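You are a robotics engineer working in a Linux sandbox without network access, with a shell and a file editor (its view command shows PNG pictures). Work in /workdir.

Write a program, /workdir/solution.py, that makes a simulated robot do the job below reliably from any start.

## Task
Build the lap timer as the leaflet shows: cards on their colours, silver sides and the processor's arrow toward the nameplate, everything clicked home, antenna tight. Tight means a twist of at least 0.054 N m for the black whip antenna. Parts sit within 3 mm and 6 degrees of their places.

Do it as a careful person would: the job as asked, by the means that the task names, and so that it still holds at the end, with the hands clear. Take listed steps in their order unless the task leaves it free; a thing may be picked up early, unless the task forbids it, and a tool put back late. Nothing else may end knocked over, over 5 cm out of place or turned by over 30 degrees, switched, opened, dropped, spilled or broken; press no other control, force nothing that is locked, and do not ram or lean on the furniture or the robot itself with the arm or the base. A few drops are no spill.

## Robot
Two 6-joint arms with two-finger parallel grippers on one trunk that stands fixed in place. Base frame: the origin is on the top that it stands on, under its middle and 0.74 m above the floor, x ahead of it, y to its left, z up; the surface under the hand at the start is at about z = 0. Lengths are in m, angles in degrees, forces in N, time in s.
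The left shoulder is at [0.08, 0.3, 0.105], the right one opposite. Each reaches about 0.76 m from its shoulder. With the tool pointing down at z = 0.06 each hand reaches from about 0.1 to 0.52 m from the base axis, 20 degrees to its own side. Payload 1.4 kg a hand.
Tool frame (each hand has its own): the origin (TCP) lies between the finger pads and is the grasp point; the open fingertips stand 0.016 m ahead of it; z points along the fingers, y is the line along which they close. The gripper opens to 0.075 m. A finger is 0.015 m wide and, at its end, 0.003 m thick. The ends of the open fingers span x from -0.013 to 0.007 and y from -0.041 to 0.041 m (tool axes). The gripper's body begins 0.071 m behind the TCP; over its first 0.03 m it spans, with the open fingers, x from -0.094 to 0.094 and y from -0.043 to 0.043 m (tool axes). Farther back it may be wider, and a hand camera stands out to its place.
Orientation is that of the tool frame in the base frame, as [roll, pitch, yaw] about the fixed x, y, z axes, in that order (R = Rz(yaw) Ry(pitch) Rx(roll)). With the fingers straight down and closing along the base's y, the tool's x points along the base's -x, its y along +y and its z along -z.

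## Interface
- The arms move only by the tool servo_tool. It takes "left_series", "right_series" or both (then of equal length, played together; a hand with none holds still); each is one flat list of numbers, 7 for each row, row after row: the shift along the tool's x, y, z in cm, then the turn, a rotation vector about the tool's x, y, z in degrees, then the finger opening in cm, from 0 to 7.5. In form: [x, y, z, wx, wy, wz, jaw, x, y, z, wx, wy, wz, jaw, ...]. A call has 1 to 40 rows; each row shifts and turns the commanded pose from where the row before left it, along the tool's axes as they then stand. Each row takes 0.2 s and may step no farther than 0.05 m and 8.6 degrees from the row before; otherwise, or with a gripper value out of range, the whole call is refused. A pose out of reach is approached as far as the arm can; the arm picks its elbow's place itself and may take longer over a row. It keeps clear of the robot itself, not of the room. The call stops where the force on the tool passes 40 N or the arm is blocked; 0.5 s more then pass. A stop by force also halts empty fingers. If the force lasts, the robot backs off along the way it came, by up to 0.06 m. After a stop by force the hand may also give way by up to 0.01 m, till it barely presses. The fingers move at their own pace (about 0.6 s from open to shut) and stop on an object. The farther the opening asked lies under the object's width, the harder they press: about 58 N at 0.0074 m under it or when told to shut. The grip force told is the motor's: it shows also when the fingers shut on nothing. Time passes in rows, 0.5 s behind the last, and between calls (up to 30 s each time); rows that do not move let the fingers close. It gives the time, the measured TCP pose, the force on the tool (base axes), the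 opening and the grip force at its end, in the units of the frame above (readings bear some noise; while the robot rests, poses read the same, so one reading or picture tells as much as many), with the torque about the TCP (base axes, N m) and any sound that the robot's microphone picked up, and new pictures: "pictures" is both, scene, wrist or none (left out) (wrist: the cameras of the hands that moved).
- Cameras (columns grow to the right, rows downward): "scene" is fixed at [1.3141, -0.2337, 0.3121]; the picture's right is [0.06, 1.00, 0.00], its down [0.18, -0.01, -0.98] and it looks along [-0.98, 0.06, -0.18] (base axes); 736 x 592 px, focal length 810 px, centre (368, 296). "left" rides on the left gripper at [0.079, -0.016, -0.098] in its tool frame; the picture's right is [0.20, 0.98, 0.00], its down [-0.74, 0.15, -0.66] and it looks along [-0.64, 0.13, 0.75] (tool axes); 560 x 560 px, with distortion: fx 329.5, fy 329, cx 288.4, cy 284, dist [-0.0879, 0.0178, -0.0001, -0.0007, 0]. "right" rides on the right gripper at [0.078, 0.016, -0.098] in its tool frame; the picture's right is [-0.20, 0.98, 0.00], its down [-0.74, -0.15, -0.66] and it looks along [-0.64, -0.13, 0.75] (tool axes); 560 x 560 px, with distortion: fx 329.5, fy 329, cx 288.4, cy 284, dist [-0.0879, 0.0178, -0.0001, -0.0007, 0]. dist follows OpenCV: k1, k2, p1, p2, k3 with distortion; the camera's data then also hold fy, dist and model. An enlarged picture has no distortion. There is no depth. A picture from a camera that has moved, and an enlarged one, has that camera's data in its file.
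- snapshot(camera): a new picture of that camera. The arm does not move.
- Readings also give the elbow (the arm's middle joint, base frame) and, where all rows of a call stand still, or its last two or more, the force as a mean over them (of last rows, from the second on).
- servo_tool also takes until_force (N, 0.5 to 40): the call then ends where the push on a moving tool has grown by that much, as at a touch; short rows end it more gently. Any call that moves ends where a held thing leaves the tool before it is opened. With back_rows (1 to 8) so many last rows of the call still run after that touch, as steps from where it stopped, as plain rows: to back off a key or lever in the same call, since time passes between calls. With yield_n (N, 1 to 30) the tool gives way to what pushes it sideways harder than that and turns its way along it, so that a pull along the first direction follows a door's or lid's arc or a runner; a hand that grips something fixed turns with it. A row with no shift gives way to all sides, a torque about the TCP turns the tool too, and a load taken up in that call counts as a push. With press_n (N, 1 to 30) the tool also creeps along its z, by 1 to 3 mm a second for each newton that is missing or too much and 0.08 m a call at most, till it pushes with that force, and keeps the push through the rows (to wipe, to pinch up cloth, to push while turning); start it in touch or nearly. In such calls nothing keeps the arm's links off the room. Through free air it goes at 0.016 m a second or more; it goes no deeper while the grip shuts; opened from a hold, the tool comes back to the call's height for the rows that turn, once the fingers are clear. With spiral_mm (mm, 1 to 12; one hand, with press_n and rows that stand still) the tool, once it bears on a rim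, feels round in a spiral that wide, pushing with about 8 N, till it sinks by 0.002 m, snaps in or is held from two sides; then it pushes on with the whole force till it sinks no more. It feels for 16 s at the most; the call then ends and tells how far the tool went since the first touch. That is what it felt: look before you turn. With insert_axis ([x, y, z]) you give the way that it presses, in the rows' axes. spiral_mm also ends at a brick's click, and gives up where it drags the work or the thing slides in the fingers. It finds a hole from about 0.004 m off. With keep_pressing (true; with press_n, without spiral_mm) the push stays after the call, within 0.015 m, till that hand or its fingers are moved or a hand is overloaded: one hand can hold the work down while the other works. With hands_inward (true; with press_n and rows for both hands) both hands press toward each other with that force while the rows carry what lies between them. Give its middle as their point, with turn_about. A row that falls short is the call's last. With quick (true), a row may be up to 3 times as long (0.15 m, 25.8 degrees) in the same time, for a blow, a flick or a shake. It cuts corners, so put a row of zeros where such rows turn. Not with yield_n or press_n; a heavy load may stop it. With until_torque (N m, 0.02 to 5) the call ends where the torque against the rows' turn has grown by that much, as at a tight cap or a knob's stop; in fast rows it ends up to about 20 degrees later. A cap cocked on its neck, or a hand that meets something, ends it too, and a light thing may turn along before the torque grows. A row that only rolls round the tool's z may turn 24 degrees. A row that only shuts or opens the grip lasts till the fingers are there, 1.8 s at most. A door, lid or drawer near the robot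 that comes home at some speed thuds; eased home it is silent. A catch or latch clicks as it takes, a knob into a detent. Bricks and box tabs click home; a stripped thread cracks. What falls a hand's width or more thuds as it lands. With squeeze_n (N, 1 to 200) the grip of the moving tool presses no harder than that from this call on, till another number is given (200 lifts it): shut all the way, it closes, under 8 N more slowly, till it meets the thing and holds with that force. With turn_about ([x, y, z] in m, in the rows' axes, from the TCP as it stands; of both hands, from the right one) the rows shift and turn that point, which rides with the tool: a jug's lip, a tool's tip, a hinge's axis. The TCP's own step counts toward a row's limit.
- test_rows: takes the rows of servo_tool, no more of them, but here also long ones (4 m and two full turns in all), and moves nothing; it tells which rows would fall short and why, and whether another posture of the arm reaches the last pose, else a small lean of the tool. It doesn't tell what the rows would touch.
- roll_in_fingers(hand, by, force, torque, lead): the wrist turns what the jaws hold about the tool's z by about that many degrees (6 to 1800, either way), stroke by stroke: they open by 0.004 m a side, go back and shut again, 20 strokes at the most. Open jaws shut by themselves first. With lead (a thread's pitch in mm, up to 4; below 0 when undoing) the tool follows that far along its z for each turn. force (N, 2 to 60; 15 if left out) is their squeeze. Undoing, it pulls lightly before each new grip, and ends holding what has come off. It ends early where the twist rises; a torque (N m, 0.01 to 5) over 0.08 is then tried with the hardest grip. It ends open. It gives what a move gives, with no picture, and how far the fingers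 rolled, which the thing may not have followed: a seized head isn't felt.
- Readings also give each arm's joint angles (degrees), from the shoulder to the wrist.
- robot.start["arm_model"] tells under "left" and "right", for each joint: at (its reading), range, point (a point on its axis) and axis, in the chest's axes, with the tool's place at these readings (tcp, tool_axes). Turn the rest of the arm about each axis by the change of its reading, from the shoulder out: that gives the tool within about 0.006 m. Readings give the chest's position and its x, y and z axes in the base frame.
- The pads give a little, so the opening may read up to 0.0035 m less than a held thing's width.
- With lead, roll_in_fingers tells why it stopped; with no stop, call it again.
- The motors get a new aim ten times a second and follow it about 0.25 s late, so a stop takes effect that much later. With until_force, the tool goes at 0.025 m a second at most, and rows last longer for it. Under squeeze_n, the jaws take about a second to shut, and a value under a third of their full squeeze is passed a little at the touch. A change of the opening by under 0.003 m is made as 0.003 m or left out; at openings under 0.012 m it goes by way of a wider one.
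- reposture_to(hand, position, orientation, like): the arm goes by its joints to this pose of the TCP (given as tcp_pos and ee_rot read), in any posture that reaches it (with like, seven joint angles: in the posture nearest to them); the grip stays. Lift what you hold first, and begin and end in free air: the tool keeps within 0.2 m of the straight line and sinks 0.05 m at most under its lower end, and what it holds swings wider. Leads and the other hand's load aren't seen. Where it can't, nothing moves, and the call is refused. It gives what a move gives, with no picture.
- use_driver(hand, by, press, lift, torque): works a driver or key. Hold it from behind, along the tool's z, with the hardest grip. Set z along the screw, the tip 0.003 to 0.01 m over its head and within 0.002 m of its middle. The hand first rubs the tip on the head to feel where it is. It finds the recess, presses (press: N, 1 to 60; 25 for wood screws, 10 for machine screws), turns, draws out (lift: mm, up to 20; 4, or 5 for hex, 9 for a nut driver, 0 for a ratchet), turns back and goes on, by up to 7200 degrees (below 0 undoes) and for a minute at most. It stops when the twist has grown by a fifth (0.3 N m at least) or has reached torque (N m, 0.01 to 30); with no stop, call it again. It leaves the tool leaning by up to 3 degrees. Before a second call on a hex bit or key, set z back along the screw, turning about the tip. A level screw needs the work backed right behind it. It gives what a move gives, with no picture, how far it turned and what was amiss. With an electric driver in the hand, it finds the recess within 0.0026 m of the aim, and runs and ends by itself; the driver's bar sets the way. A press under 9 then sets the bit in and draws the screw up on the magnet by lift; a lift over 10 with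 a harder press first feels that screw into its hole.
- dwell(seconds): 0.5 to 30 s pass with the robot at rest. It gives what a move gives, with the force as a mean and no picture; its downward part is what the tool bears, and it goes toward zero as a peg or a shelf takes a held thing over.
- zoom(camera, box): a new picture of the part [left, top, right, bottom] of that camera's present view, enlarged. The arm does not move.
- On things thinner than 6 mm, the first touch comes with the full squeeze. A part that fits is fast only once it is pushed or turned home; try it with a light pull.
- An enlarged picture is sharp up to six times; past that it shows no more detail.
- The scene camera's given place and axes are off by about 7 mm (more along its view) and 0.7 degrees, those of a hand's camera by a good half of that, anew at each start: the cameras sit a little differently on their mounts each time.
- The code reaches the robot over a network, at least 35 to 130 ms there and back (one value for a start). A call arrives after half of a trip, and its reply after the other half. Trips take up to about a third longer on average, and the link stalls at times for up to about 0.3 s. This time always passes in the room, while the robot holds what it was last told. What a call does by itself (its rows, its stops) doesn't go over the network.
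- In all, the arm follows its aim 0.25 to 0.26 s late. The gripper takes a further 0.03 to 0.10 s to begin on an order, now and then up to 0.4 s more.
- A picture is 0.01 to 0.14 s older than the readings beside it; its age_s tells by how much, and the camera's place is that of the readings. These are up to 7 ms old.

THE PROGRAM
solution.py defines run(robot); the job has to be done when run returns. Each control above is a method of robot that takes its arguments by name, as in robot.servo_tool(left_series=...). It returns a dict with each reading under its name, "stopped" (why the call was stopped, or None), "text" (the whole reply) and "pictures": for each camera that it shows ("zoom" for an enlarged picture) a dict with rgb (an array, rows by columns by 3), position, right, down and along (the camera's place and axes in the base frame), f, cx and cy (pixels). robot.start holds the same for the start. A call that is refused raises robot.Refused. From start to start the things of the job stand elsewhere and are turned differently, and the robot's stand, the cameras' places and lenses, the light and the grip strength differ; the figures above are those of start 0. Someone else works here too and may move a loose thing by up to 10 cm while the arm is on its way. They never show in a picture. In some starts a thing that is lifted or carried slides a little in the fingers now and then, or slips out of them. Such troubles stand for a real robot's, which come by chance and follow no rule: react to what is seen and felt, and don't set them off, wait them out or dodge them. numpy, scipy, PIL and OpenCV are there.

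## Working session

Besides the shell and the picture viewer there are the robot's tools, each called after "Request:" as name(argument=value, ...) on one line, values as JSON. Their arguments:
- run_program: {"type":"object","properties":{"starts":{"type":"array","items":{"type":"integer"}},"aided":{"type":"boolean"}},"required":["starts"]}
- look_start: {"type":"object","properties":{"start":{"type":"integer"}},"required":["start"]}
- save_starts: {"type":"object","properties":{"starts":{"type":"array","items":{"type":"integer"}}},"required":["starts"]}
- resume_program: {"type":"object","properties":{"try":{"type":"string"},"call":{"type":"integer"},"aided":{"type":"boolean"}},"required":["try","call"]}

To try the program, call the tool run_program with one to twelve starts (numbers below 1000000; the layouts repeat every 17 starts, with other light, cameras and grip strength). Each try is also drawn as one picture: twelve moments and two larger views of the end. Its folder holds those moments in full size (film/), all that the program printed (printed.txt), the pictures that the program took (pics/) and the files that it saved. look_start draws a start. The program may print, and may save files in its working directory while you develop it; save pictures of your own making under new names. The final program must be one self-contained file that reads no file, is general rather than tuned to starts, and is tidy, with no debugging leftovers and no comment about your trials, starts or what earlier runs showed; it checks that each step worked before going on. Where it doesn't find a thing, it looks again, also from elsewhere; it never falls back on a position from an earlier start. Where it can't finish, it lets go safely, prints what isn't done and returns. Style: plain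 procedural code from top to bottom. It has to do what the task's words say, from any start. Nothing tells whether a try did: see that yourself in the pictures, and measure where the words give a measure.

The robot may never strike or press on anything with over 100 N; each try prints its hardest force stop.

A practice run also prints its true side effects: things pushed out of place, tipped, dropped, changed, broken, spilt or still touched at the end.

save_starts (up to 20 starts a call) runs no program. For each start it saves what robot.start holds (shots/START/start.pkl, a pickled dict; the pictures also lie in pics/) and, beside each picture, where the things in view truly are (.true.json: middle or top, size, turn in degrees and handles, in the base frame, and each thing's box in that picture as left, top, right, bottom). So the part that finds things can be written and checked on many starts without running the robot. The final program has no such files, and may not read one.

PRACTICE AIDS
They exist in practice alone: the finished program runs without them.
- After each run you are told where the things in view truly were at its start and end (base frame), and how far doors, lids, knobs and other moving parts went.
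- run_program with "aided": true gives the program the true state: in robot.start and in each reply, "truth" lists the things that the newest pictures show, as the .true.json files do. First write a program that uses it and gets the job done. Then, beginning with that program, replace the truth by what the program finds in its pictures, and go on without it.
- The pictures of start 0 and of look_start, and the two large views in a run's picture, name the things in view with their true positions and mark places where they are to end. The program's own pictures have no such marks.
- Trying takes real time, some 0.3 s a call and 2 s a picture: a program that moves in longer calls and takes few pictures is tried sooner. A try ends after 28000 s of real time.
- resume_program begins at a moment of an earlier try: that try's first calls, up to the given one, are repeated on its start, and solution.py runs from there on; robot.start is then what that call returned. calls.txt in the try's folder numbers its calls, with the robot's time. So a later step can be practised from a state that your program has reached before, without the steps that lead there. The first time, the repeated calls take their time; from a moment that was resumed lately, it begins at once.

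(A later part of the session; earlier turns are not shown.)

```bash
cd /workdir; ls; cat build.sh; wc -l src/[a-e]_*.py solution.py; cat dbg.py 2>/dev/null || cat src/dbg.py
```

```text
build.sh
dev
inh.py
lg.sh
mont.py
pics
pr.py
runs
shots
solution.py
src
src_ctx5
src_ctx6
src_ctx7
src_ctx8
src_ctx9
start0
tab.py
#!/bin/bash
# build.sh [tail.py]  -> solution.py
cd /workdir/src; cat a_geometry.py b_vision.py c_motion.py d_plan.py e_steps.py > /workdir/src/main.py
cp /workdir/src/main.py /workdir/solution.py
for t in "$@"; do cat /workdir/src/$t >> /workdir/solution.py; done
python3 -c "import ast;ast.parse(open('/workdir/solution.py').read())"; wc -l /workdir/solution.py
   385 src/a_geometry.py
   389 src/b_vision.py
   219 src/c_motion.py
   206 src/d_plan.py
   356 src/e_steps.py
  1706 solution.py
  3261 total


# ======================================================================== debugging tail
import pickle, time, os, sys, traceback, builtins
np.set_printoptions(precision=1, suppress=True, linewidth=220)
D = SimpleNamespace(n=0, depth=0, log=open('log.txt', 'w', buffering=1), view=None, fits=[], w=None, truth={}, names=None, k=0, sub=0)
os.makedirs('st', exist_ok=True)
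TN = {'base': 'timer base', 'card stand': 'receiver stand', 'parts stand': 'small parts stand', 'leaflet': 'leaflet',
      'processor': 'purple processor board', 'cover': 'clear cover', 'log stick': 'orange log stick', 'antenna': 'black whip antenna',
      **{c + ' card': c + ' receiver card' for c in SLOTS}}
def L(*a):
    builtins.print('  ' * D.depth + ' '.join(map(str, a)), file=D.log)
def print(*a):
    L('PRINT', *a); builtins.print(f'[{D.n}]', *a)
def tw(T):
    return twist(T) * (1000, 1000, 1000, 1, 1, 1)
def pp(T):
    return f"({T[0,3]*1000:.0f},{T[1,3]*1000:.0f},{T[2,3]*1000:.0f} h{heading(T):.0f} s{slant(T):.0f})"
class Proxy:
    def __init__(s, r):
        s.r, s.start, s.Refused = r, r.start, r.Refused
    def __getattr__(s, name):
        def call(**k):
            D.n += 1; D.sub = 0
            try:
                r = getattr(s.r, name)(**k)
            except s.Refused as e:
                L(f'#{D.n} {name} REFUSED {e}'); raise
            if 'truth' in r:
                t = r['truth']
                D.truth.update(t if isinstance(t, dict) else {x['name']: x for x in t})
            if name == 'servo_tool':
                rows = np.array(k['right_series']).reshape(-1, 7)
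                o = {a: b for a, b in k.items() if a != 'right_series'}
                L(f"#{D.n} t{r['time_s']:.0f} {len(rows)}r {rows[:,:6].sum(0)*(10,10,10,1,1,1)} j{rows[-1,6]*10:.0f} {o or ''} -> {pp(read_pose(r))} g{r['right_finger_gap']*1000:.1f} F{np.array(r['right_contact_force'])} Mz{r['right_wrist_torque'][2]:.2f} sl{slack(read_pose(r)):.0f}",
                  r.get('heard') or '', r['stopped'] or '')
            return r
        return call
def traced(name, show=lambda *a, **k: '', top=False):
    f = globals()[name]
    def g(w, *a, **k):
        D.w = w
        if top and D.depth == 0 and D.names:
            pickle.dump((snapshot(w), D.names, D.truth), open(f's{D.n}.pkl', 'wb'))
        L(f'>{name}', show(w, *a, **k), f'@{D.n}' if top else ''); D.depth += 1; t0 = time.process_time()
        try:
            return f(w, *a, **k)
        except Exception as e:
            if not isinstance(e, (RuntimeError, LookupError)) or isinstance(e, (KeyError, IndexError)):
                L(traceback.format_exc())
            raise
        finally:
            D.depth -= 1
            if name.startswith('plan') and time.process_time() - t0 > 2: L(f'  cpu {time.process_time() - t0:.1f}')
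    globals()[name] = g
_fit = fit
def fit(view, T, solids, others, expected, leeway):
    r = _fit(view, T, solids, others, expected, leeway)
    D.fits.append((view, T, solids, others, expected, leeway, *r))
    return r
def overlay(tag):
    if not D.fits: return
    view, T, solids, others, expected, lee, seen, q = max(D.fits, key=lambda f: f[-1])
    im = np.clip(view.rgb, 0, 255).astype(np.uint8)[..., ::-1].copy()
    for P, col in ((expected, (255, 128, 0)), (seen, (0, 0, 255))):
        e = outline(view, P, solids, others, 7)
        if P is seen and len(e.points):
            off, sh = edge_offsets(view, e, 3); ok = sh & (np.abs(off) < 1.5)
        for i, p in enumerate(e.pixels):
            cv2.circle(im, tuple((p * 16).astype(int)), 14, (0, 255, 0) if P is seen and ok[i] else col, -1, cv2.LINE_AA, 4)
    cv2.putText(im, f'{D.n} {tag} {q:.2f}', (4, 18), 0, 0.6, (255, 0, 255), 2)
    D.sub += 1
    cv2.imwrite(f"v{D.n:04d}_{tag.replace(' ', '')}{D.sub if D.sub > 1 else ''}.jpg", im, [1, 85])
def raw(view):
    return dict(rgb=np.clip(view.rgb, 0, 255).astype(np.uint8), f=view.f, centre=view.centre, reading=view.reading, camera=view.camera)
def vs_truth(w, name):
    t = D.truth.get(TN[name])
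    if not t: return ''
    T = pose_of(w, name); ref = 'base' if name != 'base' and 'base' in w.carrier and w.carrier[name] in ('base', 'hand') else None
    pts = corners(SHAPES[name]); c = apply(T, (pts.min(0) + pts.max(0))[None] / 2)[0]
    if ref and TN[ref] in D.truth:
        b = D.truth[TN[ref]]; B = shift(*b['centre'][:2]) @ spin(Z, b['yaw'])
        tc = apply(inv(B), np.array([t['centre']]))[0]; c = apply(inv(pose_of(w, ref)), c[None])[0]
        return f"| inbase est {c*1000} true {tc*1000} yaw {heading(inv(pose_of(w, ref)) @ T):.1f}/{(t['yaw']-b['yaw']+180)%360-180:.1f} tilt {slant(T):.1f}/{t['tilt']}"
    return f"| err {(c - t['centre'])*1000} yaw {(heading(T)-t['yaw']+180)%360-180:.1f} tilt {slant(T):.1f}/{t['tilt']}"
_measure = measure
def snapshot(w):
    state = {x: y for x, y in vars(w).items() if x != 'robot'}
    state['reply'] = {x: y for x, y in state['reply'].items() if x not in ('pictures', 'truth', 'text')}
    state['lens'] = {**w.lens, 'rgb': np.zeros((560, 1, 1), np.uint8)}; state['blocked'] = w.blocked.astype(bool)
    return state
def measure(w, view, name, doubt):
    D.fits = []; before = inv(tool_pose(w)) @ pose_of(w, name); drift = w.drift
    pickle.dump(({**snapshot(w), 'blocked': None, 'lane': []}, name, doubt, D.truth), open(f"st/{D.n}_{name}.pkl", 'wb'))
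    ok = _measure(w, view, name, doubt)
    L(f"#{D.n} look {name} d{doubt*1000:.0f} dr{drift:.2f} q", *(f'{f[-1]:.2f}' for f in D.fits), 'OK' if ok else 'FAIL',
      tw(inv(before) @ inv(tool_pose(w)) @ pose_of(w, name)), vs_truth(w, name))
    overlay(name)
    return ok
_find = find
def find(w, name, overview):
    D.fits = []; pickle.dump(({**snapshot(w), 'blocked': None, 'lane': []}, name, None, D.truth), open(f"st/{D.n}_f{name}.pkl", 'wb'))
    ok = _find(w, name, overview)
    if D.fits:
        L(f"#{D.n} find {name} q", *(f'{f[-1]:.2f}' for f in D.fits), f'FOUND {pp(pose_of(w, name))} {vs_truth(w, name)}' if ok else '')
        overlay('f' + name)
    return ok
_calibrate = calibrate
def calibrate(w):
    D.fits = []; m = w.mount; _calibrate(w); overlay('cal'); L('calibrate', [round(float(max(f[-1] for f in D.fits[i:i + 15])), 2) for i in range(0, len(D.fits), 15)], tw(w.mount @ inv(m)))
_plan_move = plan_move
def plan_move(w, name, to_base):
    r = _plan_move(w, name, to_base)
    L(f'grasp {r[0][:3,3]*1000} lean {lean_of(r[0]):.0f} z{r[0][:3,2]*10} w{r[1]*1000:.0f} -> {r[2]} {pp(r[3])}')
    return r
_plan_slide = plan_slide
def plan_slide(w, names):
    r = _plan_slide(w, names); L('slide', len(r), pp(r[0]), pp(r[-1])); return r
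_survey = survey
def survey(w):
    _survey(w)
    L('error', tw(w.error), 'blocked', w.blocked.sum())
    cv2.imwrite('map.png', np.dstack([w.blocked * 255, (room_map(surroundings(w), np.zeros(MAP_SIZE)) < 0) * 255, 0 * w.blocked]).astype(np.uint8)[::-1, ::-1])
_install = install
def install(w, names):
    D.names = list(names)
    if STOP and STOP(w, names): raise LookupError('debug stop')
    return _install(w, names)
for n_ in ('search', 'move_part', 'bring_base', 'screw_home', 'confirm'):
    traced(n_, lambda w, *a: a if a and isinstance(a[0], str) else '', True)
for n_ in ('survey', 'pull_cover', 'slide_base', 'back_off', 'withdraw', 'let_go', 'plan_slide'):
    traced(n_)
for n_ in ('grip', 'close_in', 'lift', 'put', 'plan_move', 'press_home'):
    traced(n_, lambda w, *a: a[0])
traced('travel', lambda w, T: pp(T))
STOP, RESUME = None, None
_run = run
def run(robot):
    robot = Proxy(robot); t0 = time.process_time()
    if not RESUME:
        _run(robot)
    else:
        state, remaining, D.truth = pickle.load(open(f'/workdir/runs/{RESUME[0]}/s{RESUME[1]}.pkl', 'rb'))
        w = SimpleNamespace(**state, robot=robot); D.n = RESUME[1]; w.reply = {**w.reply, **robot.start}
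        try:
            while remaining and install(w, remaining):
                print(f'The {remaining.pop(0)} is home.')
        except LookupError as e:
            print(e)
        withdraw(w)
    builtins.print(f'calls {D.n} cpu {time.process_time() - t0:.0f}')
```

```bash
cd /workdir/src; cat a_geometry.py
```

```text
"""Builds the lap timer with the right arm, guided by the camera on its hand.

Lengths are in m and angles in degrees; only the tables of shapes are written in mm.
A pose is a 4x4 matrix, and most helpers take whole arrays of poses.
All that the program knows about the robot and the table is kept in the namespace `w`.
A step that finds something amiss raises RuntimeError and is then taken up again.
"""
from itertools import product
from types import SimpleNamespace

import cv2
import numpy as np
from numpy.linalg import inv, norm
from scipy import ndimage, sparse
from scipy.sparse.csgraph import dijkstra
from scipy.spatial import ConvexHull
from scipy.spatial.transform import Rotation

X, Y, Z = range(3)
MM = 0.001


# ---------------------------------------------------------------------------------------- poses

def shift(x=0.0, y=0.0, z=0.0):
    offset = np.stack(np.broadcast_arrays(x, y, z), -1)
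    T = np.tile(np.eye(4), offset.shape[:-1] + (1, 1))
    T[..., :3, 3] = offset
    return T


def spin(axis, angle):
    angle = np.radians(angle)
    T = shift(np.zeros(angle.shape))
    i, j = (axis + 1) % 3, (axis + 2) % 3
    T[..., i, i] = T[..., j, j] = np.cos(angle)
    T[..., j, i], T[..., i, j] = np.sin(angle), -np.sin(angle)
    return T


def frame(position, axes):
    T = shift(*position)
    T[:3, :3] = axes
    return T


def apply(T, points):
    return points @ T[..., :3, :3].swapaxes(-1, -2) + T[..., None, :3, 3]


def twist(T):
    """A pose as six numbers: its shift and its rotation vector."""
    return np.r_[T[:3, 3], Rotation.from_matrix(T[:3, :3]).as_rotvec(degrees=True)]


def untwist(x):
    return frame(x[:3], Rotation.from_rotvec(x[3:], degrees=True).as_matrix())


def adjoint(T):
    """Carries small twists from the frame T into the frame in which T is given."""
    R = T[:3, :3]
    return np.block([[R, np.radians(np.cross(T[:3, 3], R.T).T)], [np.zeros((3, 3)), R]])


def heading(T):
    return np.degrees(np.arctan2(T[..., 1, 0], T[..., 0, 0]))


def slant(T):
    """How far a pose's z axis leans from upright."""
    return np.degrees(np.arccos(np.clip(T[..., 2, 2], -1, 1)))


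def level(T):
    return shift(T[0, 3], T[1, 3]) @ spin(Z, heading(T))


# ------------------------------------------------------------------------------------------ arm

SHOULDER = np.array([0.06, -0.3, 0.105])
REACH_OUT, UPPER_ARM, FOREARM, CRANK, WRIST = 0.02, 0.264, 0.2523, 13.77, 0.074
TOOL = shift(0.044, 0, 0.1663)
LOWEST = np.array([-148, -88, 26, -88, 2, -118])
HIGHEST = np.array([173, 118, 175, 88, 178, 118])


def links(q):
    """The frames of the elbow, the wrist and the tool at the joint angles q."""
    q = np.moveaxis(q, -1, 0)
    shoulder = shift(*SHOULDER) @ spin(Z, q[0]) @ shift(REACH_OUT) @ spin(Y, q[1])
    elbow = shoulder @ shift(z=UPPER_ARM) @ spin(Y, q[2] - CRANK)
    wrist = elbow @ shift(z=FOREARM) @ spin(Y, q[3] + CRANK)
    return elbow, wrist, wrist @ shift(z=WRIST) @ spin(X, q[4] - 90) @ spin(Z, q[5]) @ TOOL


def tool_at(q):
    return links(q)[2]


def joints(T):
    """The joint angles for a tool pose; out of reach, the elbow comes out straight."""
    x, y, z = np.moveaxis((T @ inv(TOOL))[..., :3, 3] - SHOULDER, -1, 0)
    pan = np.arctan2(y, x)
    R = spin(Z, -np.degrees(pan)) @ T
    pitch = np.arctan2(R[..., 0, 2], R[..., 2, 2]) % (2 * np.pi)
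    out, up = np.hypot(x, y) - REACH_OUT - WRIST * np.sin(pitch), z - WRIST * np.cos(pitch)
    bend = np.arccos(np.clip((out**2 + up**2 - UPPER_ARM**2 - FOREARM**2) / (2 * UPPER_ARM * FOREARM), -1, 1))
    lift = np.arctan2(out, up) - np.arctan2(FOREARM * np.sin(bend), UPPER_ARM + FOREARM * np.cos(bend))
    q = [pan, lift, bend, pitch - lift - bend,
         np.arccos(np.clip(R[..., 1, 2], -1, 1)), np.arctan2(R[..., 1, 0], R[..., 1, 1])]
    return np.degrees(np.stack(q, -1)) + (0, 0, CRANK, -CRANK, 0, 0)


def slack(T):
    """How many degrees the joints keep from their limits at a tool pose."""
    q = joints(T)
    return np.minimum(q - LOWEST, HIGHEST - q).min(-1)


def polar(T):
    """Distance and bearing of a pose from the shoulder, seen from above."""
    x, y = T[..., 0, 3] - SHOULDER[0], T[..., 1, 3] - SHOULDER[1]
    return np.hypot(x, y), np.degrees(np.arctan2(y, x))


def downward(yaw, lean=0):
    """The tool pointing down, its fingers leaning toward the direction yaw."""
    return spin(Z, yaw) @ spin(Y, 180 - np.asarray(lean))


def within_reach(T):
    """The tool pose T, leaned outward no more than the wrist's range demands."""
    outward = shift(*T[:3, 3]) @ spin(Z, polar(T)[1])
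    options = outward @ spin(Y, -np.arange(0, 40, 1.5)) @ inv(outward) @ T
    return options[np.argmax(np.minimum(slack(options), 3))]


# --------------------------------------------------------------------------------------- shapes

def solid(corners, paint):
    points = np.array(corners, float) * MM
    return SimpleNamespace(points=points, planes=np.unique(ConvexHull(points).equations.round(7), axis=0), paint=paint)


def block(centre, size, heights, paint, bevel=0.0):
    centre, half = np.array([*centre, np.mean(heights)]), np.array([*size, np.ptp(heights)]) / 2
    return solid([centre + (half - cut) * sign
                  for sign in product((-1, 1), repeat=3) for cut in bevel * (1 - np.eye(3))], paint)


def cone(centre, radii, heights, paint, sides=16):
    angles = np.arange(sides) * 2 * np.pi / sides
    return solid([(centre[0] + r * np.sin(a), centre[1] + r * np.cos(a), z)
                  for r, z in zip(radii, heights) for a in angles], paint)


def decal(corners, height, paint):
    return solid([(x, y, z) for x, y in corners for z in (height - 0.02, height + 0.03)], paint)


def patch(centre, size, height, paint):
    return decal(centre + np.array(list(product((-0.5, 0.5), repeat=2))) * size, height, paint)


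def moved(T, solids):
    back = inv(T)
    return [SimpleNamespace(points=apply(T, s.points), planes=s.planes @ back, paint=s.paint) for s in solids]


def corners(solids):
    return np.vstack([s.points for s in solids])


def middle(name, T):
    return apply(T, corners(SHAPES[name])).mean(-2)


def grounded(name, T):
    """A pose, raised or lowered until the thing touches the table."""
    return shift(z=-apply(T, corners(SHAPES[name]))[..., 2].min(-1)) @ T


def grid(solids, step):
    """Points that fill the box around some solids."""
    low, high = corners(solids).min(0), corners(solids).max(0)
    return np.array(list(product(*(np.linspace(a, b, int((b - a) / step) + 2) for a, b in zip(low, high)))))


def card(colour):
    return [block((0, 1.9), (27.75, 4), (6.3, 31), colour, 0.3), block((0, 0), (27.85, 8), (30.2, 36), colour, 0.5),
            block((0, -2.05), (25.9, 3.9), (6.3, 28.9), 'silver'), block((0, 0), (21, 2), (0, 6.3), 'silver'),
            *moved(spin(X, 90), [patch((0, 18.5), (18, 9), 4, 'white'), patch((0, 19), (15, 3.1), 4.06, 'black')])]


def hand_shape(opening):
    """The fingers' four sections on either side, from the tips up, and then the gripper's body."""
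    cuts = [(16, -5.1, 5.3, 0.3, 3), (6.2, -12.8, 5.75, -0.1, 4.5), (-12, -28.7, 6.35, 0.6, 7.3),
            (-25, -40, 6.35, 1.2, 13), (-45, -94, 6.35, 3, 27), (-62, -94, 8, 3, 40)]
    fingers = [solid([(x, side * (opening / MM / 2 + y), z) for z, back, front, inner, outer in pair
                      for x, y in ((back, inner), (back, inner + 2), (front, inner), (front, outer))], 'hidden')
               for pair in zip(cuts, cuts[1:]) for side in (-1, 1)]
    return fingers + [block((-42, 0), (104, 96), (-160, -60), 'hidden')]


# Each thing's frame lies at the middle of its foot. The base has its nameplate toward -y and the
# antenna toward +x; a part that sits right in it is turned the same way.
SLOTS = {'red': (-70, 19), 'blue': (-24, 19), 'yellow': (-24, -19), 'green': (-70, -19)}
PORT, STUD = (81.1, -26.05), (81.1, 24.1)
LEAFLET_FACE = shift(0, -0.0965) @ spin(X, 60)
SHAPES = {
    'base': [
        *(patch((x, y - 1.55), (38.1, 25.15), 23, colour) for colour, (x, y) in SLOTS.items()),
        *(block(slot, (29.6, 9.6), (23, 29.8), 'black') for slot in SLOTS.values()),
        block((0, 0), (210, 100), (0, 15.6), 'grey', 1.9),
        solid([(-23 + i * (71.5 - cut), j * (40.5 - cut), z) for i, j in product((-1, 1), repeat=2)
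               for cut, z in ((0, 15.6), (0, 19.85), (2.5, 23))], 'dark'),
        block((26, 0), (13.2, 50), (23, 29.8), 'black'), decal([(18.9, -31), (33.3, -31), (26.1, -37.1)], 23, 'white'),
        *(patch((26.1 + side * 16.3, 0), (0.64, 59.6), 23, 'white') for side in (-1, 1)),
        *(patch((26.1, side * 29.8), (32.6, 0.64), 23, 'white') for side in (-1, 1)),
        block(PORT, (18.4, 11), (15.6, 26), 'black'),
        cone(STUD, (3.3, 3.3), (15.6, 24.5), 'yellow'), cone(STUD, (5.75, 5.75), (15.6, 18.2), 'yellow', 6)],
    'card stand': [block((0, 0), (200, 40), (0, 6), 'dark', 1.2),
                   *(block((x, 0), (31, 10.6), (6, 12.6), 'black') for x in (-75, -25, 25, 75))],
    'parts stand': [block((0, 0), (200, 66), (0, 6.1), 'dark', 1.2), block((-5, 0), (19.5, 12.2), (6.1, 18), 'black'),
                    block((58, 0), (13.6, 51.5), (6.1, 12.9), 'black')],
    'leaflet': [
        *moved(LEAFLET_FACE, [
            *(patch((119 + 0.69 * x, 48 + 0.69 * y), (27, 18), 0.2, colour)
              for colour, (x, y) in zip(SLOTS, ((-91, 19), (-46, 19), (-46, -19), (-91, -19)))),
            patch((103, 48.5), (144, 69), 0.1, 'dark'),
            decal([(-159, 47), (-140, 74), (-42, 42), (-55, 12)], 0.1, 'dark'),
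            decal([(-196, 218), (-183, 245), (-104, 222), (-115, 197)], 0.1, 'dark')]),
        solid([(x, y, z) for x in (-210, 210) for y, z in ((-96.5, 0), (56.5, 265), (96.5, 0))], 'white')],
    **{colour + ' card': card(colour) for colour in SLOTS},
    'processor': [block((0, 0), (29.8, 56), (5.9, 10.1), 'purple', 0.2), block((0, 6), (30, 35.7), (10.1, 20), 'black'),
                  decal([(-8.2, -15), (8.2, -15), (0, -26.4)], 10.1, 'white'), block((0, 0), (4.6, 44), (0, 5.9), 'black')],
    'cover': [block((0, 0), (55.3, 13.2), (50.9, 70.1), 'teal', 1.9), block((0, 0), (148.9, 88.2), (0, 50.9), 'clear'),
              *(block((0, side * 44.8), (152.5, 0.7), (0, 5.4), 'rim') for side in (-1, 1)),
              *(block((side * 75.9, 0), (0.7, 90.3), (0, 5.4), 'rim') for side in (-1, 1))],
    'log stick': [block((0, 0), (17.5, 8.8), (11.5, 45), 'orange', 1.15), block((0, 0), (12, 4.5), (0, 11.5), 'silver')],
    'antenna': [cone((0, 0), (5.56, 3.9), (20.3, 106), 'black'), cone((0, 0), (8.05, 8.05), (0, 20.3), 'black')]}
FLAT = ('leaflet', 'base', 'card stand', 'parts stand')
LARGE = (*FLAT, 'cover')  # only these tell by how much the arm's readings are turned
STANDS = {'green card': ('card stand', 25, 7), 'red card': ('card stand', -25, 7), 'blue card': ('card stand', 75, 7),
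          'yellow card': ('card stand', -75, 7), 'log stick': ('parts stand', -5, 7), 'antenna': ('parts stand', -68, 6)}
MAST_AND_SHOULDER = [cone((0, 0), (55, 40), (0, 100), 'hidden'), cone(SHOULDER[:2] / MM, (70, 70), (0, 120), 'hidden'),
                     *moved(shift(z=0.09) @ spin(Y, -15), [cone((0, 0), (28, 28), (0, 600), 'hidden')])]
IDLE_HAND = [block((0, 0), (210, 100), (-260, 20), 'hidden')]


def pinch(point, yaw, width, merit=1.0, bite=6, steepest=180):
    """Grasps that close on a point along the direction yaw, at all leans, with the tips `bite` beyond the point.

    Each is the tool's pose on the thing, the thing's width there, and how true a hold it gives.
    """
    return [(shift(*np.array(point) * MM) @ downward(yaw + flip, lean) @ shift(z=(bite - 16) * MM), width * MM, merit)
            for flip, lean in product((0, 180), np.arange(-steepest, steepest + 1, 7.5))]


def part(seat, entry, pinches, rests, falls=(), turns=(0,), spare=16):
    """entry: how deep it goes in; rests: how it may be laid on the table, as turns about x and y; falls: how else it may
    come to lie; turns: how it may be turned in its seat; spare: how much wider than the part the fingers open."""
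    grasps, widths, merits = map(np.array, zip(*pinches))
    lies = np.array([spin(X, a) @ spin(Y, b) for a, b in (*rests, *falls)])
    return SimpleNamespace(seats=shift(*np.array(seat) * MM) @ spin(Z, turns), entry=entry * MM, grasps=grasps, widths=widths,
                           merits=merits, rests=lies[:len(rests)], lies=lies, spare=spare * MM)


# The parts, in the leaflet's order.
ON_FACE, ON_EDGE = [(90, 0), (-90, 0)], [(0, 90), (0, -90)]
PARTS = {
    **{colour + ' card': part((*slot, 24.5), 5.3, pinch((0, 0, 30), 0, 8) + pinch((0, 0, 30), 90, 28, 0.6)
                              + pinch((0, 0, 28), 90, 28, 0.4, 0), ON_FACE, [*ON_EDGE, (180, 0)])
       for colour, slot in SLOTS.items()},
    'processor': part((26, 0, 24.2), 5.6, pinch((0, 4, 13), 90, 30) + pinch((0, 6, 20.5), 90, 30, 0.6)
                      + pinch((0, 6, 20.5), 0, 35.7, 0.7) + pinch((0, 0, 10.5), 0, 56, 0.4),
                      [(0, 0), *ON_EDGE, (180, 0)], [(0, 25), (0, -25)]),
    'cover': part((-23, 0, 15.6), 7.4, pinch((0, 0, 62), 0, 13.3) + pinch((0, 0, 62), 90, 55.3, 0.7),
                  [(0, 0)], ON_FACE, (0, 180)),
    'log stick': part((*PORT, 17.7), 8.3, pinch((0, 0, 39), 0, 8.8) + pinch((0, 0, 39), 90, 17.5, 0.7)
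                      + pinch((0, 0, 36), 90, 17.5, 0.4, 0), ON_FACE, ON_EDGE),
    'antenna': part((*STUD, 19.5), 7.5, [grasp for yaw in (0, 45, 90, 135) for grasp in pinch((0, 0, 56), yaw, 9.6)]
                    + pinch((0, 0, 56), 90, 9.6, 0.5, 2.5), [(92.8, 0)], (), np.arange(0, 360, 30), 36)}
BASE_GRASPS, BASE_WIDTHS, BASE_MERITS = map(np.array, zip(*(
    grasp for *point, yaw, width, merit in
    [(26, 0, 30.5, 90, 13.2, 1), (26, 0, 30.5, 0, 50, 0.8), (*PORT, 25, 0, 11, 1), (-23, 0, 78, 0, 13.3, 1),
     (-23, 0, 78, 90, 55.3, 0.8),
     *((*slot, z, *way) for z in (30.5, 31.7) for slot in SLOTS.values() for way in ((0, 9.6, 1), (90, 29.6, 0.5)))]
    for grasp in pinch(point, yaw, width, merit, steepest=60))))

# The hand as balls (x, y, z, radius); those of a finger move out with the opening.
FINGER = [(x, r, z, r) for z, r, row in (
    (14, 2, (-3, 3)), (9, 2.5, (-8, -2, 3)), (3, 3, (-12, -5, 2)), (-5, 4, (-19, -9, 1)), (-14, 5, (-26, -13, 0)),
    (-25, 8, (-34, -17, -1)), (-37, 12, (-60, -40, -20, -3)), (-52, 18, (-82, -56, -30, -6))) for x in row]
BODY = [*((x, y, -85, 36) for x in (-68, -20) for y in (-22, 22)), (-44, 0, -125, 52), (-44, 0, -170, 50),
        (87, 18, -108, 26), (45, 10, -112, 28)]
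BALLS = np.array(FINGER + [(x, -y, z, r) for x, y, z, r in FINGER] + BODY) * MM
SPREAD = np.outer(np.repeat([0.5, -0.5, 0], [len(FINGER), len(FINGER), len(BODY)]), (0, 1, 0, 0))


def placed(T, balls):
    centres = apply(T, balls[..., :3])
    return np.concatenate([centres, np.broadcast_to(balls[..., 3:], centres.shape[:-1] + (1,))], -1)


def specks(points):
    return np.c_[points, np.zeros(len(points))]


def hand_balls(T, opening):
    return placed(T, BALLS + np.asarray(opening)[..., None, None] * SPREAD)


def forearm_balls(q):
    return placed(links(q)[0], np.array([(0, 0, share * FOREARM, 0.04) for share in (0.1, 0.4, 0.7, 1)]))


def clearance(balls, solids, enough):
    """The least distance of each set of balls from the solids, told up to `enough`."""
    flat = balls.reshape(-1, 4)
    gaps = np.full(len(flat), enough)
    low, high = (flat[:, :3] - flat[:, 3:] - enough).T.copy(), (flat[:, :3] + flat[:, 3:] + enough).T.copy()
    for s in solids:
        near = np.flatnonzero(((low < s.points.max(0)[:, None]) & (high > s.points.min(0)[:, None])).all(0))
        distance = (flat[near, :3] @ s.planes[:, :3].T + s.planes[:, 3]).max(1) - flat[near, 3]
        gaps[near] = np.minimum(gaps[near], distance)
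    return gaps.reshape(balls.shape[:-1]).min(-1)


def headroom(balls):
    """The least height of each set of balls over the table."""
    return (balls[..., 2] - balls[..., 3]).min(-1)


# -------------------------------------------------------------------------- what is known so far

def read_pose(reply, hand='right'):
    return frame(reply[hand + '_tcp_pos'], Rotation.from_euler('xyz', reply[hand + '_ee_rot'], degrees=True).as_matrix())


def unrolled(T):
    """The frame of the arm's last link before the roll; in it, the readings' error changes least."""
    return T @ shift(-TOOL[0, 3]) @ spin(Z, -joints(T)[..., 5])


def corrected(T, error):
    link = unrolled(T)
    return link @ error @ inv(link) @ T


def tool_pose(w):
    """Where the tool truly is, as far as the pictures have shown."""
    return corrected(w.reading, w.error)


def pose_of(w, name):
    if name == 'table':
        return np.eye(4)
    if name == 'hand':
        return tool_pose(w)
    return pose_of(w, w.carrier[name]) @ w.local[name]


def assign(w, name, carrier, T):
    w.carrier[name], w.local[name] = carrier, inv(pose_of(w, carrier)) @ T


def riders(w, name):
    return [other for other, carrier in w.carrier.items() if carrier == name]


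def assembly(w, name):
    """A thing with all that it carries, in its own frame."""
    return SHAPES[name] + [s for rider in riders(w, name) for s in moved(w.local[rider], SHAPES[rider])]


def surroundings(w, *left_out):
    """All that has been found, but for the things named and what they carry."""
    names = [name for name, carrier in w.carrier.items()
             if name not in left_out and carrier not in left_out and (carrier in w.carrier or carrier not in FLAT)]
    return (MAST_AND_SHOULDER + moved(read_pose(w.reply, 'left'), IDLE_HAND)
            + [s for name in names for s in moved(pose_of(w, name), SHAPES[name])])
```

```bash
cd /workdir/src; cat b_vision.py
```

```text
# --------------------------------------------------------------------------------------- seeing

HUES = {'red': (-2, 13, 0.22), 'orange': (19, 10, 0.3), 'yellow': (47, 14, 0.25), 'green': (130, 28, 0.17),
        'teal': (184, 16, 0.2), 'blue': (220, 15, 0.27), 'purple': (270, 24, 0.22)}  # hue, its leeway, saturation
GREYS = {'black': 0, 'dark': 0.5, 'grey': 2, 'white': 3, 'table': 3}
GOOD_FIT = 0.45


def camera_pose(shot):
    return untwist(twist(frame(shot['position'], np.transpose([shot['right'], shot['down'], shot['along']]))))


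def table_colour(rgb):
    pixels = rgb[::4, ::4].reshape(-1, 3).astype(float)
    bright = pixels.mean(1)
    return np.median(pixels[(np.ptp(pixels, axis=1) < 0.3 * bright) & (bright > 0.7 * np.percentile(bright, 97))], 0)


def picture(w, points=None, margin=0.0):
    """A picture of some points with a margin around them, or of all in view, with a map for each colour.

    'shade' is the map of light once more, for edges of which either side may be the lighter one;
    'tint' is the faint blue-green of the clear cover.
    """
    lens = w.lens
    size = lens['rgb'].shape[0]
    centre, half = np.full(2, size / 2), size / 2
    if points is not None:
        seen = apply(inv(tool_pose(w) @ w.mount), points)
        rays = np.clip(seen[:, :2] / np.maximum(seen[:, 2:], 0.02), -1.1, 1.1)
        r2 = (rays**2).sum(1, keepdims=True)
        pixels = rays * (1 + lens['dist'][0] * r2 + lens['dist'][1] * r2**2) * lens['f'] + (lens['cx'], lens['cy'])
        pixels = np.clip(pixels, 0, size)
        half = np.clip(np.ptp(pixels, axis=0).max() / 2 + 4 + margin / norm(seen.mean(0)) * lens['f'], size / 12, half)
        centre = np.clip((pixels.min(0) + pixels.max(0)) / 2, half, size - half)
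    shot = w.robot.zoom(camera='right', box=[int(edge) for edge in (*(centre - half), *(centre + half))])['pictures']['zoom']
    w.reading = camera_pose(shot) @ inv(camera_pose(lens)) @ w.first_reading
    rgb = cv2.GaussianBlur((shot['rgb'] * w.white.mean() / w.white).astype(np.float32), (0, 0), 0.7)
    hue = cv2.cvtColor(rgb, cv2.COLOR_RGB2HSV)[..., 0]
    saturation = np.ptp(rgb, axis=2) / (rgb.max(2) + 20)
    maps = {name: np.clip((saturation - least) / 0.1 + 0.5, 0, 1)
            * np.clip((leeway - np.abs((hue - own + 180) % 360 - 180)) / 5 + 0.5, 0, 1)
            for name, (own, leeway, least) in HUES.items()}
    maps['light'] = maps['shade'] = np.log((rgb.mean(2) + 10) / np.float32(w.white.mean() + 10))
    tint = np.log((rgb[..., 1] + rgb[..., 2] + 20) / (2 * rgb[..., 0] + 20))
    maps['tint'] = 25 * cv2.GaussianBlur(np.clip(tint, -0.04, 0.12), (0, 0), 1)
    return SimpleNamespace(rgb=rgb, maps=maps, f=shot['f'], centre=np.array([shot['cx'], shot['cy']]),
                           reading=w.reading, camera=tool_pose(w) @ w.mount,
                           hand=moved(inv(w.mount), hand_shape(w.reply['right_finger_gap'])))


def project(view, points):
    return points[..., :2] / points[..., 2:] * view.f + view.centre


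def sight_lines(view, pixels):
    return np.c_[(pixels - view.centre) / view.f, np.ones(len(pixels))]


def sample(image, pixels):
    return cv2.remap(image, pixels.astype(np.float32), None, cv2.INTER_LINEAR, borderMode=cv2.BORDER_REPLICATE)


def cast(view, scene, pixels, see_through=None):
    """Which solid of a scene, given in the camera's frame, shows at each pixel (-1: none), and how far off."""
    rays = sight_lines(view, pixels)
    hit, depth = np.full(len(rays), -1), np.full(len(rays), np.inf)
    for index, s in enumerate(scene):
        along = rays @ s.planes[:, :3].T
        crossing = -s.planes[:, 3] / np.where(along == 0, 1e-12, along)
        enter, leave = np.where(along < 0, crossing, 0).max(1), np.where(along >= 0, crossing, np.inf).min(1)
        nearer = (enter < leave) & (enter < depth) & (s.paint != see_through)
        hit[nearer], depth[nearer] = index, enter[nearer]
    return hit, depth


def backdrop(view, solids):
    """The hand and those of the solids that come into a picture, in the camera's frame."""
    edge = sight_lines(view, np.array([(0, 0), view.rgb.shape[1::-1]]))[:, :2]

    def in_view(p):
        return ((p[:, :2] > edge[0] * p[:, 2:]).any(0) & (p[:, :2] < edge[1] * p[:, 2:]).any(0)).all()

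    return [s for s in view.hand + moved(inv(view.camera), solids) if in_view(s.points)]


def contrast(inside, outside):
    """The map in which the edge between two paints shows, and by what factor the step is to be taken."""
    if inside in ('clear', 'rim'):
        return 'tint', int(outside in GREYS)
    if inside in HUES and inside != outside:
        return inside, 1
    if outside in HUES and inside != outside:
        return outside, -1
    if inside in GREYS and outside in GREYS:
        return 'light', 2 * np.sign(GREYS[inside] - GREYS[outside])
    return 'shade', 2 * (outside != 'hidden')


def outline(view, T, solids, others, step):
    """Points on the edges that a thing at T should show, with their pixels, normals and contrasts."""
    own = moved(inv(view.camera) @ T, solids)
    scene = own + others
    points, normals, owner = [np.zeros((0, 3))], [np.zeros((0, 2))], []
    for index, s in enumerate(own):
        if s.points[:, 2].min() < 0.02:
            continue
        pixels = project(view, s.points)
        a = cv2.convexHull(pixels.astype(np.float32), returnPoints=False)[:, 0]
        b = np.roll(a, -1)
        sides = pixels[b] - pixels[a]
        length = norm(sides, axis=1)
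        ends = np.r_[0, np.cumsum(length)]
        at = np.arange(step / 2, ends[-1], step)
        k = np.searchsorted(ends, at) - 1
        t = (at - ends[k]) / length[k] * s.points[a[k], 2]
        t = (t / (t + (ends[k + 1] - at) / length[k] * s.points[b[k], 2]))[:, None]
        points.append(s.points[a[k]] * (1 - t) + s.points[b[k]] * t)
        normals.append(sides[k, ::-1] * (1, -1) / length[k, None])
        owner += [index] * len(k)
    points, normals, owner = np.vstack(points), np.vstack(normals), np.array(owner, int)
    pixels = project(view, points)
    shown = ((pixels > 4) & (pixels < view.rgb.shape[0] - 5)).all(1)
    points, normals, owner, pixels = points[shown], normals[shown], owner[shown], pixels[shown]
    paints = np.array([s.paint for s in scene] + ['table'])
    (inner, inner_depth), (outer, outer_depth) = (cast(view, scene, pixels + d * normals, 'clear') for d in (-1.5, 2.5))
    behind_pane = cast(view, [s for s in scene if s.paint == 'clear'], pixels)[1] < points[:, 2] - 2 * MM
    depth = points[:, 2]
    contrasts = [contrast(a, b) for a, b in zip(paints[owner], paints[outer])]
    cues, factors = np.array([c for c, _ in contrasts], str), np.array([f for _, f in contrasts], float)
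    keep = ((paints[inner] == paints[np.where(paints[owner] == 'clear', outer, owner)])
            & ((paints[outer] != paints[owner]) | (outer >= len(own))) & (factors != 0)
            & (outer_depth > depth * (1 - 6 / view.f) - MM)
            & (inner_depth > depth - np.where(inner == owner, 0.03, 2 * MM)))
    return SimpleNamespace(points=apply(inv(T) @ view.camera, points[keep]), pixels=pixels[keep], normals=normals[keep],
                           cues=cues[keep], factors=factors[keep], depth=depth[keep],
                           faint=((cues == 'shade') | behind_pane | (cues == 'tint') & (outer >= 0))[keep])


def edge_offsets(view, edges, reach):
    """How far along its normal each edge truly lies, in pixels, and whether it shows at all."""
    steps = np.arange(-reach - 4, reach + 5)
    lines = edges.pixels[:, None] + edges.normals[:, None] * steps[:, None]
    profile = np.zeros(lines.shape[:2])
    for cue in set(edges.cues):
        these = edges.cues == cue
        profile[these] = sample(view.maps[cue], lines[these]) * edges.factors[these, None]
    drop = (profile[:, 2:-6] + profile[:, 3:-5] - profile[:, 5:-3] - profile[:, 6:-2]) / 2
    drop = np.where((edges.cues == 'shade')[:, None], np.abs(drop), drop)
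    best = np.argmax(np.tanh(drop) * (1 - 0.4 * (steps[4:-4] / reach)**2), 1)
    every = np.arange(len(best))
    window = every[:, None], best[:, None] + np.arange(1, 8)
    rgb = sample(view.rgb, lines)[window]
    across = rgb[:, :1] - rgb[:, -1:]
    share = np.clip(((rgb - rgb[:, -1:]) * across).sum(2) / ((across**2).sum(2) + 1e-3), 0, 1)
    share = np.where((edges.cues == 'tint')[:, None], profile[window], share)
    slope = np.maximum(share[:, :-1] - share[:, 1:], 0)**2 + 1e-9
    return best - reach + slope @ (np.arange(6) - 2.5) / slope.sum(1), drop[every, best] > 0.3


def slide(view, T, solids, others, span):
    """Shifts a thing across the picture, by up to span, to where its edges agree best; also tells how well."""
    edges = outline(view, T, solids, others, 9)
    if len(edges.points) < 8:
        return T, 0.0
    scale = np.median(edges.depth) / view.f
    stride = max(2, int(span / scale / 10))
    offsets = np.array(list(product(np.arange(-10, 11) * stride, repeat=2)))
    score = np.zeros(len(offsets))
    for cue in set(edges.cues) - {'shade'}:
        these = edges.cues == cue
        blurred = cv2.blur(view.maps[cue], (stride | 1, stride | 1))
        inner, outer = (sample(blurred, (edges.pixels[these] + d * edges.normals[these])[:, None] + offsets)
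                        for d in (-stride, stride))
        score += np.tanh((inner - outer) * edges.factors[these, None]).sum(0)
    best = np.argmax(score * (1 - 0.1 * (offsets**2).sum(1) / (10 * stride)**2))
    return shift(*view.camera[:3, :2] @ offsets[best] * scale) @ T, score[best] / ((edges.cues != 'shade').sum() + 10)


def agreement(view, T, solids, others):
    """What share of the edges of a thing at T lie on edges in the picture; faint ones that don't show count less."""
    edges = outline(view, T, solids, others, 5)
    if len(edges.points) < 12:
        return 0.0
    offsets, shown = edge_offsets(view, edges, 4)
    close = shown & (np.abs(offsets) < np.maximum(np.where(edges.cues == 'tint', 2.5, 1.5), 0.3 * MM * view.f / edges.depth))
    return close.sum() / (np.where(edges.faint & ~shown, 0.25, 1).sum() + 15)


def fit(view, T, solids, others, expected, leeway):
    """Moves a thing from T until its edges lie on those in the picture; also tells their agreement.

    The columns of leeway are the twists by which it may well differ from the expected pose.
    """
    prior = inv(leeway @ leeway.T + np.diag([1e-9] * 3 + [1e-3] * 3))
    for reach in (20, 9, 4):
        edges = outline(view, T, solids, others, 5)
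        if len(edges.points) < 12:
            return T, 0.0
        offsets, shown = edge_offsets(view, edges, reach)
        if shown.sum() < 12:
            return T, 0.0
        points, normals = edges.points[shown], edges.normals[shown]
        goal = ((edges.pixels * edges.normals).sum(1) + offsets)[shown]
        for turn in range(6):
            relative = inv(view.camera) @ T
            seen = apply(relative, points)
            miss = goal - (project(view, seen) * normals).sum(1)
            slope = np.c_[normals, -(normals * seen[:, :2]).sum(1) / seen[:, 2]] * view.f / seen[:, 2:] @ relative[:3, :3]
            slope = np.c_[slope, np.radians(np.cross(points, slope))]
            noise = max(0.6, 1.2 * np.median(np.abs(miss)), (reach - 4) * 0.6 * 0.7**turn)
            weighted = slope.T / (1 + (miss / noise)**2)**2 / (3 * noise)**2
            T = T @ untwist(np.linalg.solve(weighted @ slope + prior, weighted @ miss + prior @ twist(inv(T) @ expected)))
    return T, agreement(view, T, solids, others)


def leeway(w, name, T, doubt):
    """By what twists a thing may seem to differ from T: six for its own moves, then six for the arm's error."""
    at_tool = adjoint(inv(T) @ tool_pose(w))
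    if w.carrier.get(name) == 'hand':
        return np.c_[at_tool * np.array([1, 0.5, 1, 300, 1500, 300]) * doubt, np.zeros((6, 6))]
    if name in FLAT:
        own = np.array([1, 1, 0, 0, 0, 400]) * doubt
    elif w.carrier.get(name) in FLAT:
        own = np.array([0.25, 0.25, 1, 600, 600, 600]) * doubt
    else:
        tip = min(doubt * (300 if name == 'cover' else 1000), 12)
        own = np.array([doubt, doubt, doubt / 2, tip, tip, min(doubt * 1000, 12)])
    arm = np.array([6 * MM] * 3 + [1.5] * 3) * w.drift
    if name not in LARGE:
        own[3:], arm[3:] = np.hypot(own[3:], arm[3:]), 0
    return np.c_[adjoint(frame((0, 0, 0), T[:3, :3].T)) * own, at_tool * arm]


def resting(name, T, turn):
    """The poses in which a part at T would lie flat on the table, turning by less than so many degrees."""
    poses = [level(T @ inv(lie)) @ lie for lie in PARTS[name].lies if slant(T @ inv(lie)) < turn]
    return [grounded(name, shift(*middle(name, T) - middle(name, flat)) @ flat) for flat in poses]


def settled(w, name, T):
    """A part's pose, put right onto the table where nothing is under it, and flat where it is nearly so."""
    down = next(iter(resting(name, T, 3)), grounded(name, T))
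    free = clearance(specks(apply(down, grid(SHAPES[name], 0.02))), surroundings(w, name), MM) > -2 * MM
    return down if free else T


def register(w, name, expected, seen, leeways):
    """Takes in a sighting: shares the surprise between the thing's place and the arm's error."""
    carrier = w.carrier.get(name, 'table')
    if carrier == 'hand':
        assign(w, name, carrier, seen)
        return
    shares = np.linalg.pinv(leeways) @ twist(inv(expected) @ seen)
    T = seen @ untwist(-leeways[:, 6:] @ shares[6:])
    if carrier == 'table':
        T = level(T) if name in FLAT else settled(w, name, T)
    change = T @ inv(seen) if name in LARGE else shift(*middle(name, T) - middle(name, seen))
    link = unrolled(w.reading)
    w.error = inv(link) @ change @ tool_pose(w) @ inv(w.reading) @ link
    w.drift = 0.15 if name in FLAT else max(0.15, 0.6 * w.drift)
    assign(w, name, carrier, T)


def stray(w, name, doubt):
    """How far from where it is believed a thing may show."""
    if w.carrier[name] == 'hand':
        return 2.5 * doubt
    return 2.5 * doubt + w.drift * (0.012 + 0.05 * norm((pose_of(w, name) - tool_pose(w))[:3, 3]))


def variants(w, view, name):
    """A thing's believed pose, and others from which to try a fit: nearer and farther, or tipped."""
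    T = pose_of(w, name)
    if name in FLAT or w.carrier[name] in FLAT and name != 'antenna':
        return shift(*np.outer(view.camera[:3, 2], (0, -7, 7, -14, 14)) * MM) @ T
    if w.carrier[name] == 'hand':
        pivot, turns = tool_pose(w) @ shift(z=0.01), spin(Y, (0, -12, 12, -25, 25, -45, 45))
    else:
        angles = (-4, 4) if name == 'cover' else (-18, 18)
        pivot, turns = level(T) @ shift(z=T[2, 3]), np.r_[[np.eye(4)], spin(X, angles), spin(Y, angles)]
    return pivot @ turns @ inv(pivot) @ T


def measure(w, view, name, doubt):
    """Measures a thing that should be within about `doubt` of where it is believed; tells whether it is there."""
    def note(seen, quality, bonus=0.0):
        if carrier not in FLAT or norm(middle(name, seen) - middle(name, T)) < 0.012:
            swing = norm(twist(inv(T) @ seen)[3:]) if carrier == 'hand' else 0
            results.append((quality + bonus - 0.005 * swing, quality + bonus, seen))

    def fit_near(start, expected, leeways, bonus=0.0):
        start, _ = slide(view, start, solids, others, stray(w, name, doubt))
        note(*fit(view, start, solids, others, start if expected is None else expected, leeways), bonus)

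    def best():
        return max(results, key=lambda result: result[0])

    view.camera = tool_pose(w) @ w.mount
    T, solids, carrier = pose_of(w, name), assembly(w, name), w.carrier[name]
    others, leeways, results = backdrop(view, surroundings(w, name)), leeway(w, name, T, doubt), [(0, 0, T)]
    note(*fit(view, T, solids, others, T, leeways))
    if carrier == 'hand':  # it counts as having slipped only where that fits clearly better
        note(T, agreement(view, T, solids, others), 0.06)
        sight = middle(name, T) - view.camera[:3, 3]
        for depth, bonus in ((0, 0), (-3 * MM, -0.05), (3 * MM, -0.05)):
            if best()[0] < 0.9:
                fit_near(shift(*sight / norm(sight) * depth) @ T, None, leeways, bonus)
    elif best()[0] < 0.75:
        fit_near(T, T, leeways)
    if carrier == 'table' and name == 'processor':  # it rocks on its connector
        for start in resting(name, T, 30):
            fit_near(start, start, leeways, 0.02)
    for start in variants(w, view, name):
        if best()[0] < 0.65:
            fit_near(start, start, 4 * leeways, -0.1)
    _, quality, seen = best()
    if quality >= GOOD_FIT:
        register(w, name, T, seen, leeways)
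    return quality >= GOOD_FIT


def look(w, name, doubt=1 * MM, focus=None):
    """Measures a thing in a new picture of it, or of some points on it."""
    points = apply(pose_of(w, name), corners(assembly(w, name)) if focus is None else focus)
    return measure(w, picture(w, points, stray(w, name, doubt)), name, doubt)


def attitudes(name):
    """All ways in which a thing may stand or lie on the table."""
    lies = [np.eye(4)]
    if name in PARTS:
        lies += [lie for lie in PARTS[name].lies if slant(lie) > 1]
    if name == 'processor':
        lies += [*spin(X, (-45, -20, 20, 45)), *spin(Y, (-48, 48))]
    if name == 'cover':
        lies += [*spin(X, (-20, 20)), *spin(Y, (-20, 20))]
    yaws = np.arange(0, 180 if name == 'cover' else 360, 10 if name in FLAT else 15)
    return grounded(name, (spin(Z, yaws)[:, None] @ np.array(lies)).reshape(-1, 4, 4))


def spots(view, mark, others, farthest):
    """Sight lines to the blobs that could be a certain solid on the table, the likeliest first."""
    mask = view.maps[mark.paint] > 0.5 if mark.paint in HUES else view.maps['light'] < -0.7
    count, _, stats, middles = cv2.connectedComponentsWithStats(cv2.morphologyEx(
        mask.astype(np.uint8), cv2.MORPH_CLOSE, np.ones((5, 5), np.uint8)))
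    hit, behind = cast(view, others, middles[1:])
    rays = sight_lines(view, middles[1:]) @ view.camera[:3, :3].T
    depth = (mark.points[:, 2].mean() - view.camera[2, 3]) / np.minimum(rays[:, 2], -1e-3)
    size = np.sqrt(stats[1:, cv2.CC_STAT_AREA] / np.prod(np.sort(np.ptp(mark.points, axis=0))[1:])) * depth / view.f
    reach = norm((view.camera[:3, 3] + rays * depth[:, None] - SHOULDER)[:, :2], axis=1)
    likely = (size > 0.25) & (size < 1.7) & (reach < farthest) & (stats[1:, cv2.CC_STAT_AREA] > 12)
    likely &= (depth < behind + 0.05) & ~np.isin(np.array([s.paint for s in others] + ['table'])[hit], ['hidden', mark.paint])
    return rays[likely][np.argsort(np.abs(size[likely] - 0.8))][:4]


def buried(name, T, solids):
    """Whether a part at T would lie largely within some solids."""
    return (clearance(specks(apply(T, grid(SHAPES[name], 0.005)))[:, None], solids, MM) < 0).mean() > 0.4


def find(w, name, overview):
    """Looks for a thing anywhere in the present view; tells whether it has been found."""
    solids, known = assembly(w, name), surroundings(w, name)
    mark = next((s for s in solids if s.paint in HUES), solids[0])
    poses = attitudes(name)
    marks = apply(poses, mark.points).mean(1)
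    for ray in spots(overview, mark, backdrop(overview, known), 0.95 if name in LARGE else 0.75):
        eye = overview.camera[:3, 3]
        offsets = eye + ray * ((marks[:, 2:] - eye[2]) / ray[2]) - marks
        guesses = shift(*offsets.T) @ poses
        view = picture(w, apply(guesses, corners(solids)).reshape(-1, 3), 0.01)
        others = backdrop(view, known)
        trials = sorted((slide(view, T, solids, others, 0.02) for T in guesses), key=lambda trial: -trial[1])
        results = []
        for T, _ in trials[:4]:
            T = level(T) if name in FLAT else T
            leeways = leeway(w, name, T, 0.025)
            results.append((T, leeways, *fit(view, T, solids, others, T, leeways)))
        T, leeways, seen, quality = max(results, key=lambda result: result[3])
        unhidden, whole = (len(outline(view, seen, solids, scene, 9).points) for scene in (others, []))
        quality *= min(1, 1.5 * unhidden / (whole + 1))
        if quality > GOOD_FIT + 0.1 and not (name in PARTS and buried(name, seen, known)):
            w.carrier[name] = 'table'
            register(w, name, T, seen, leeways)
            return True
    return False
```

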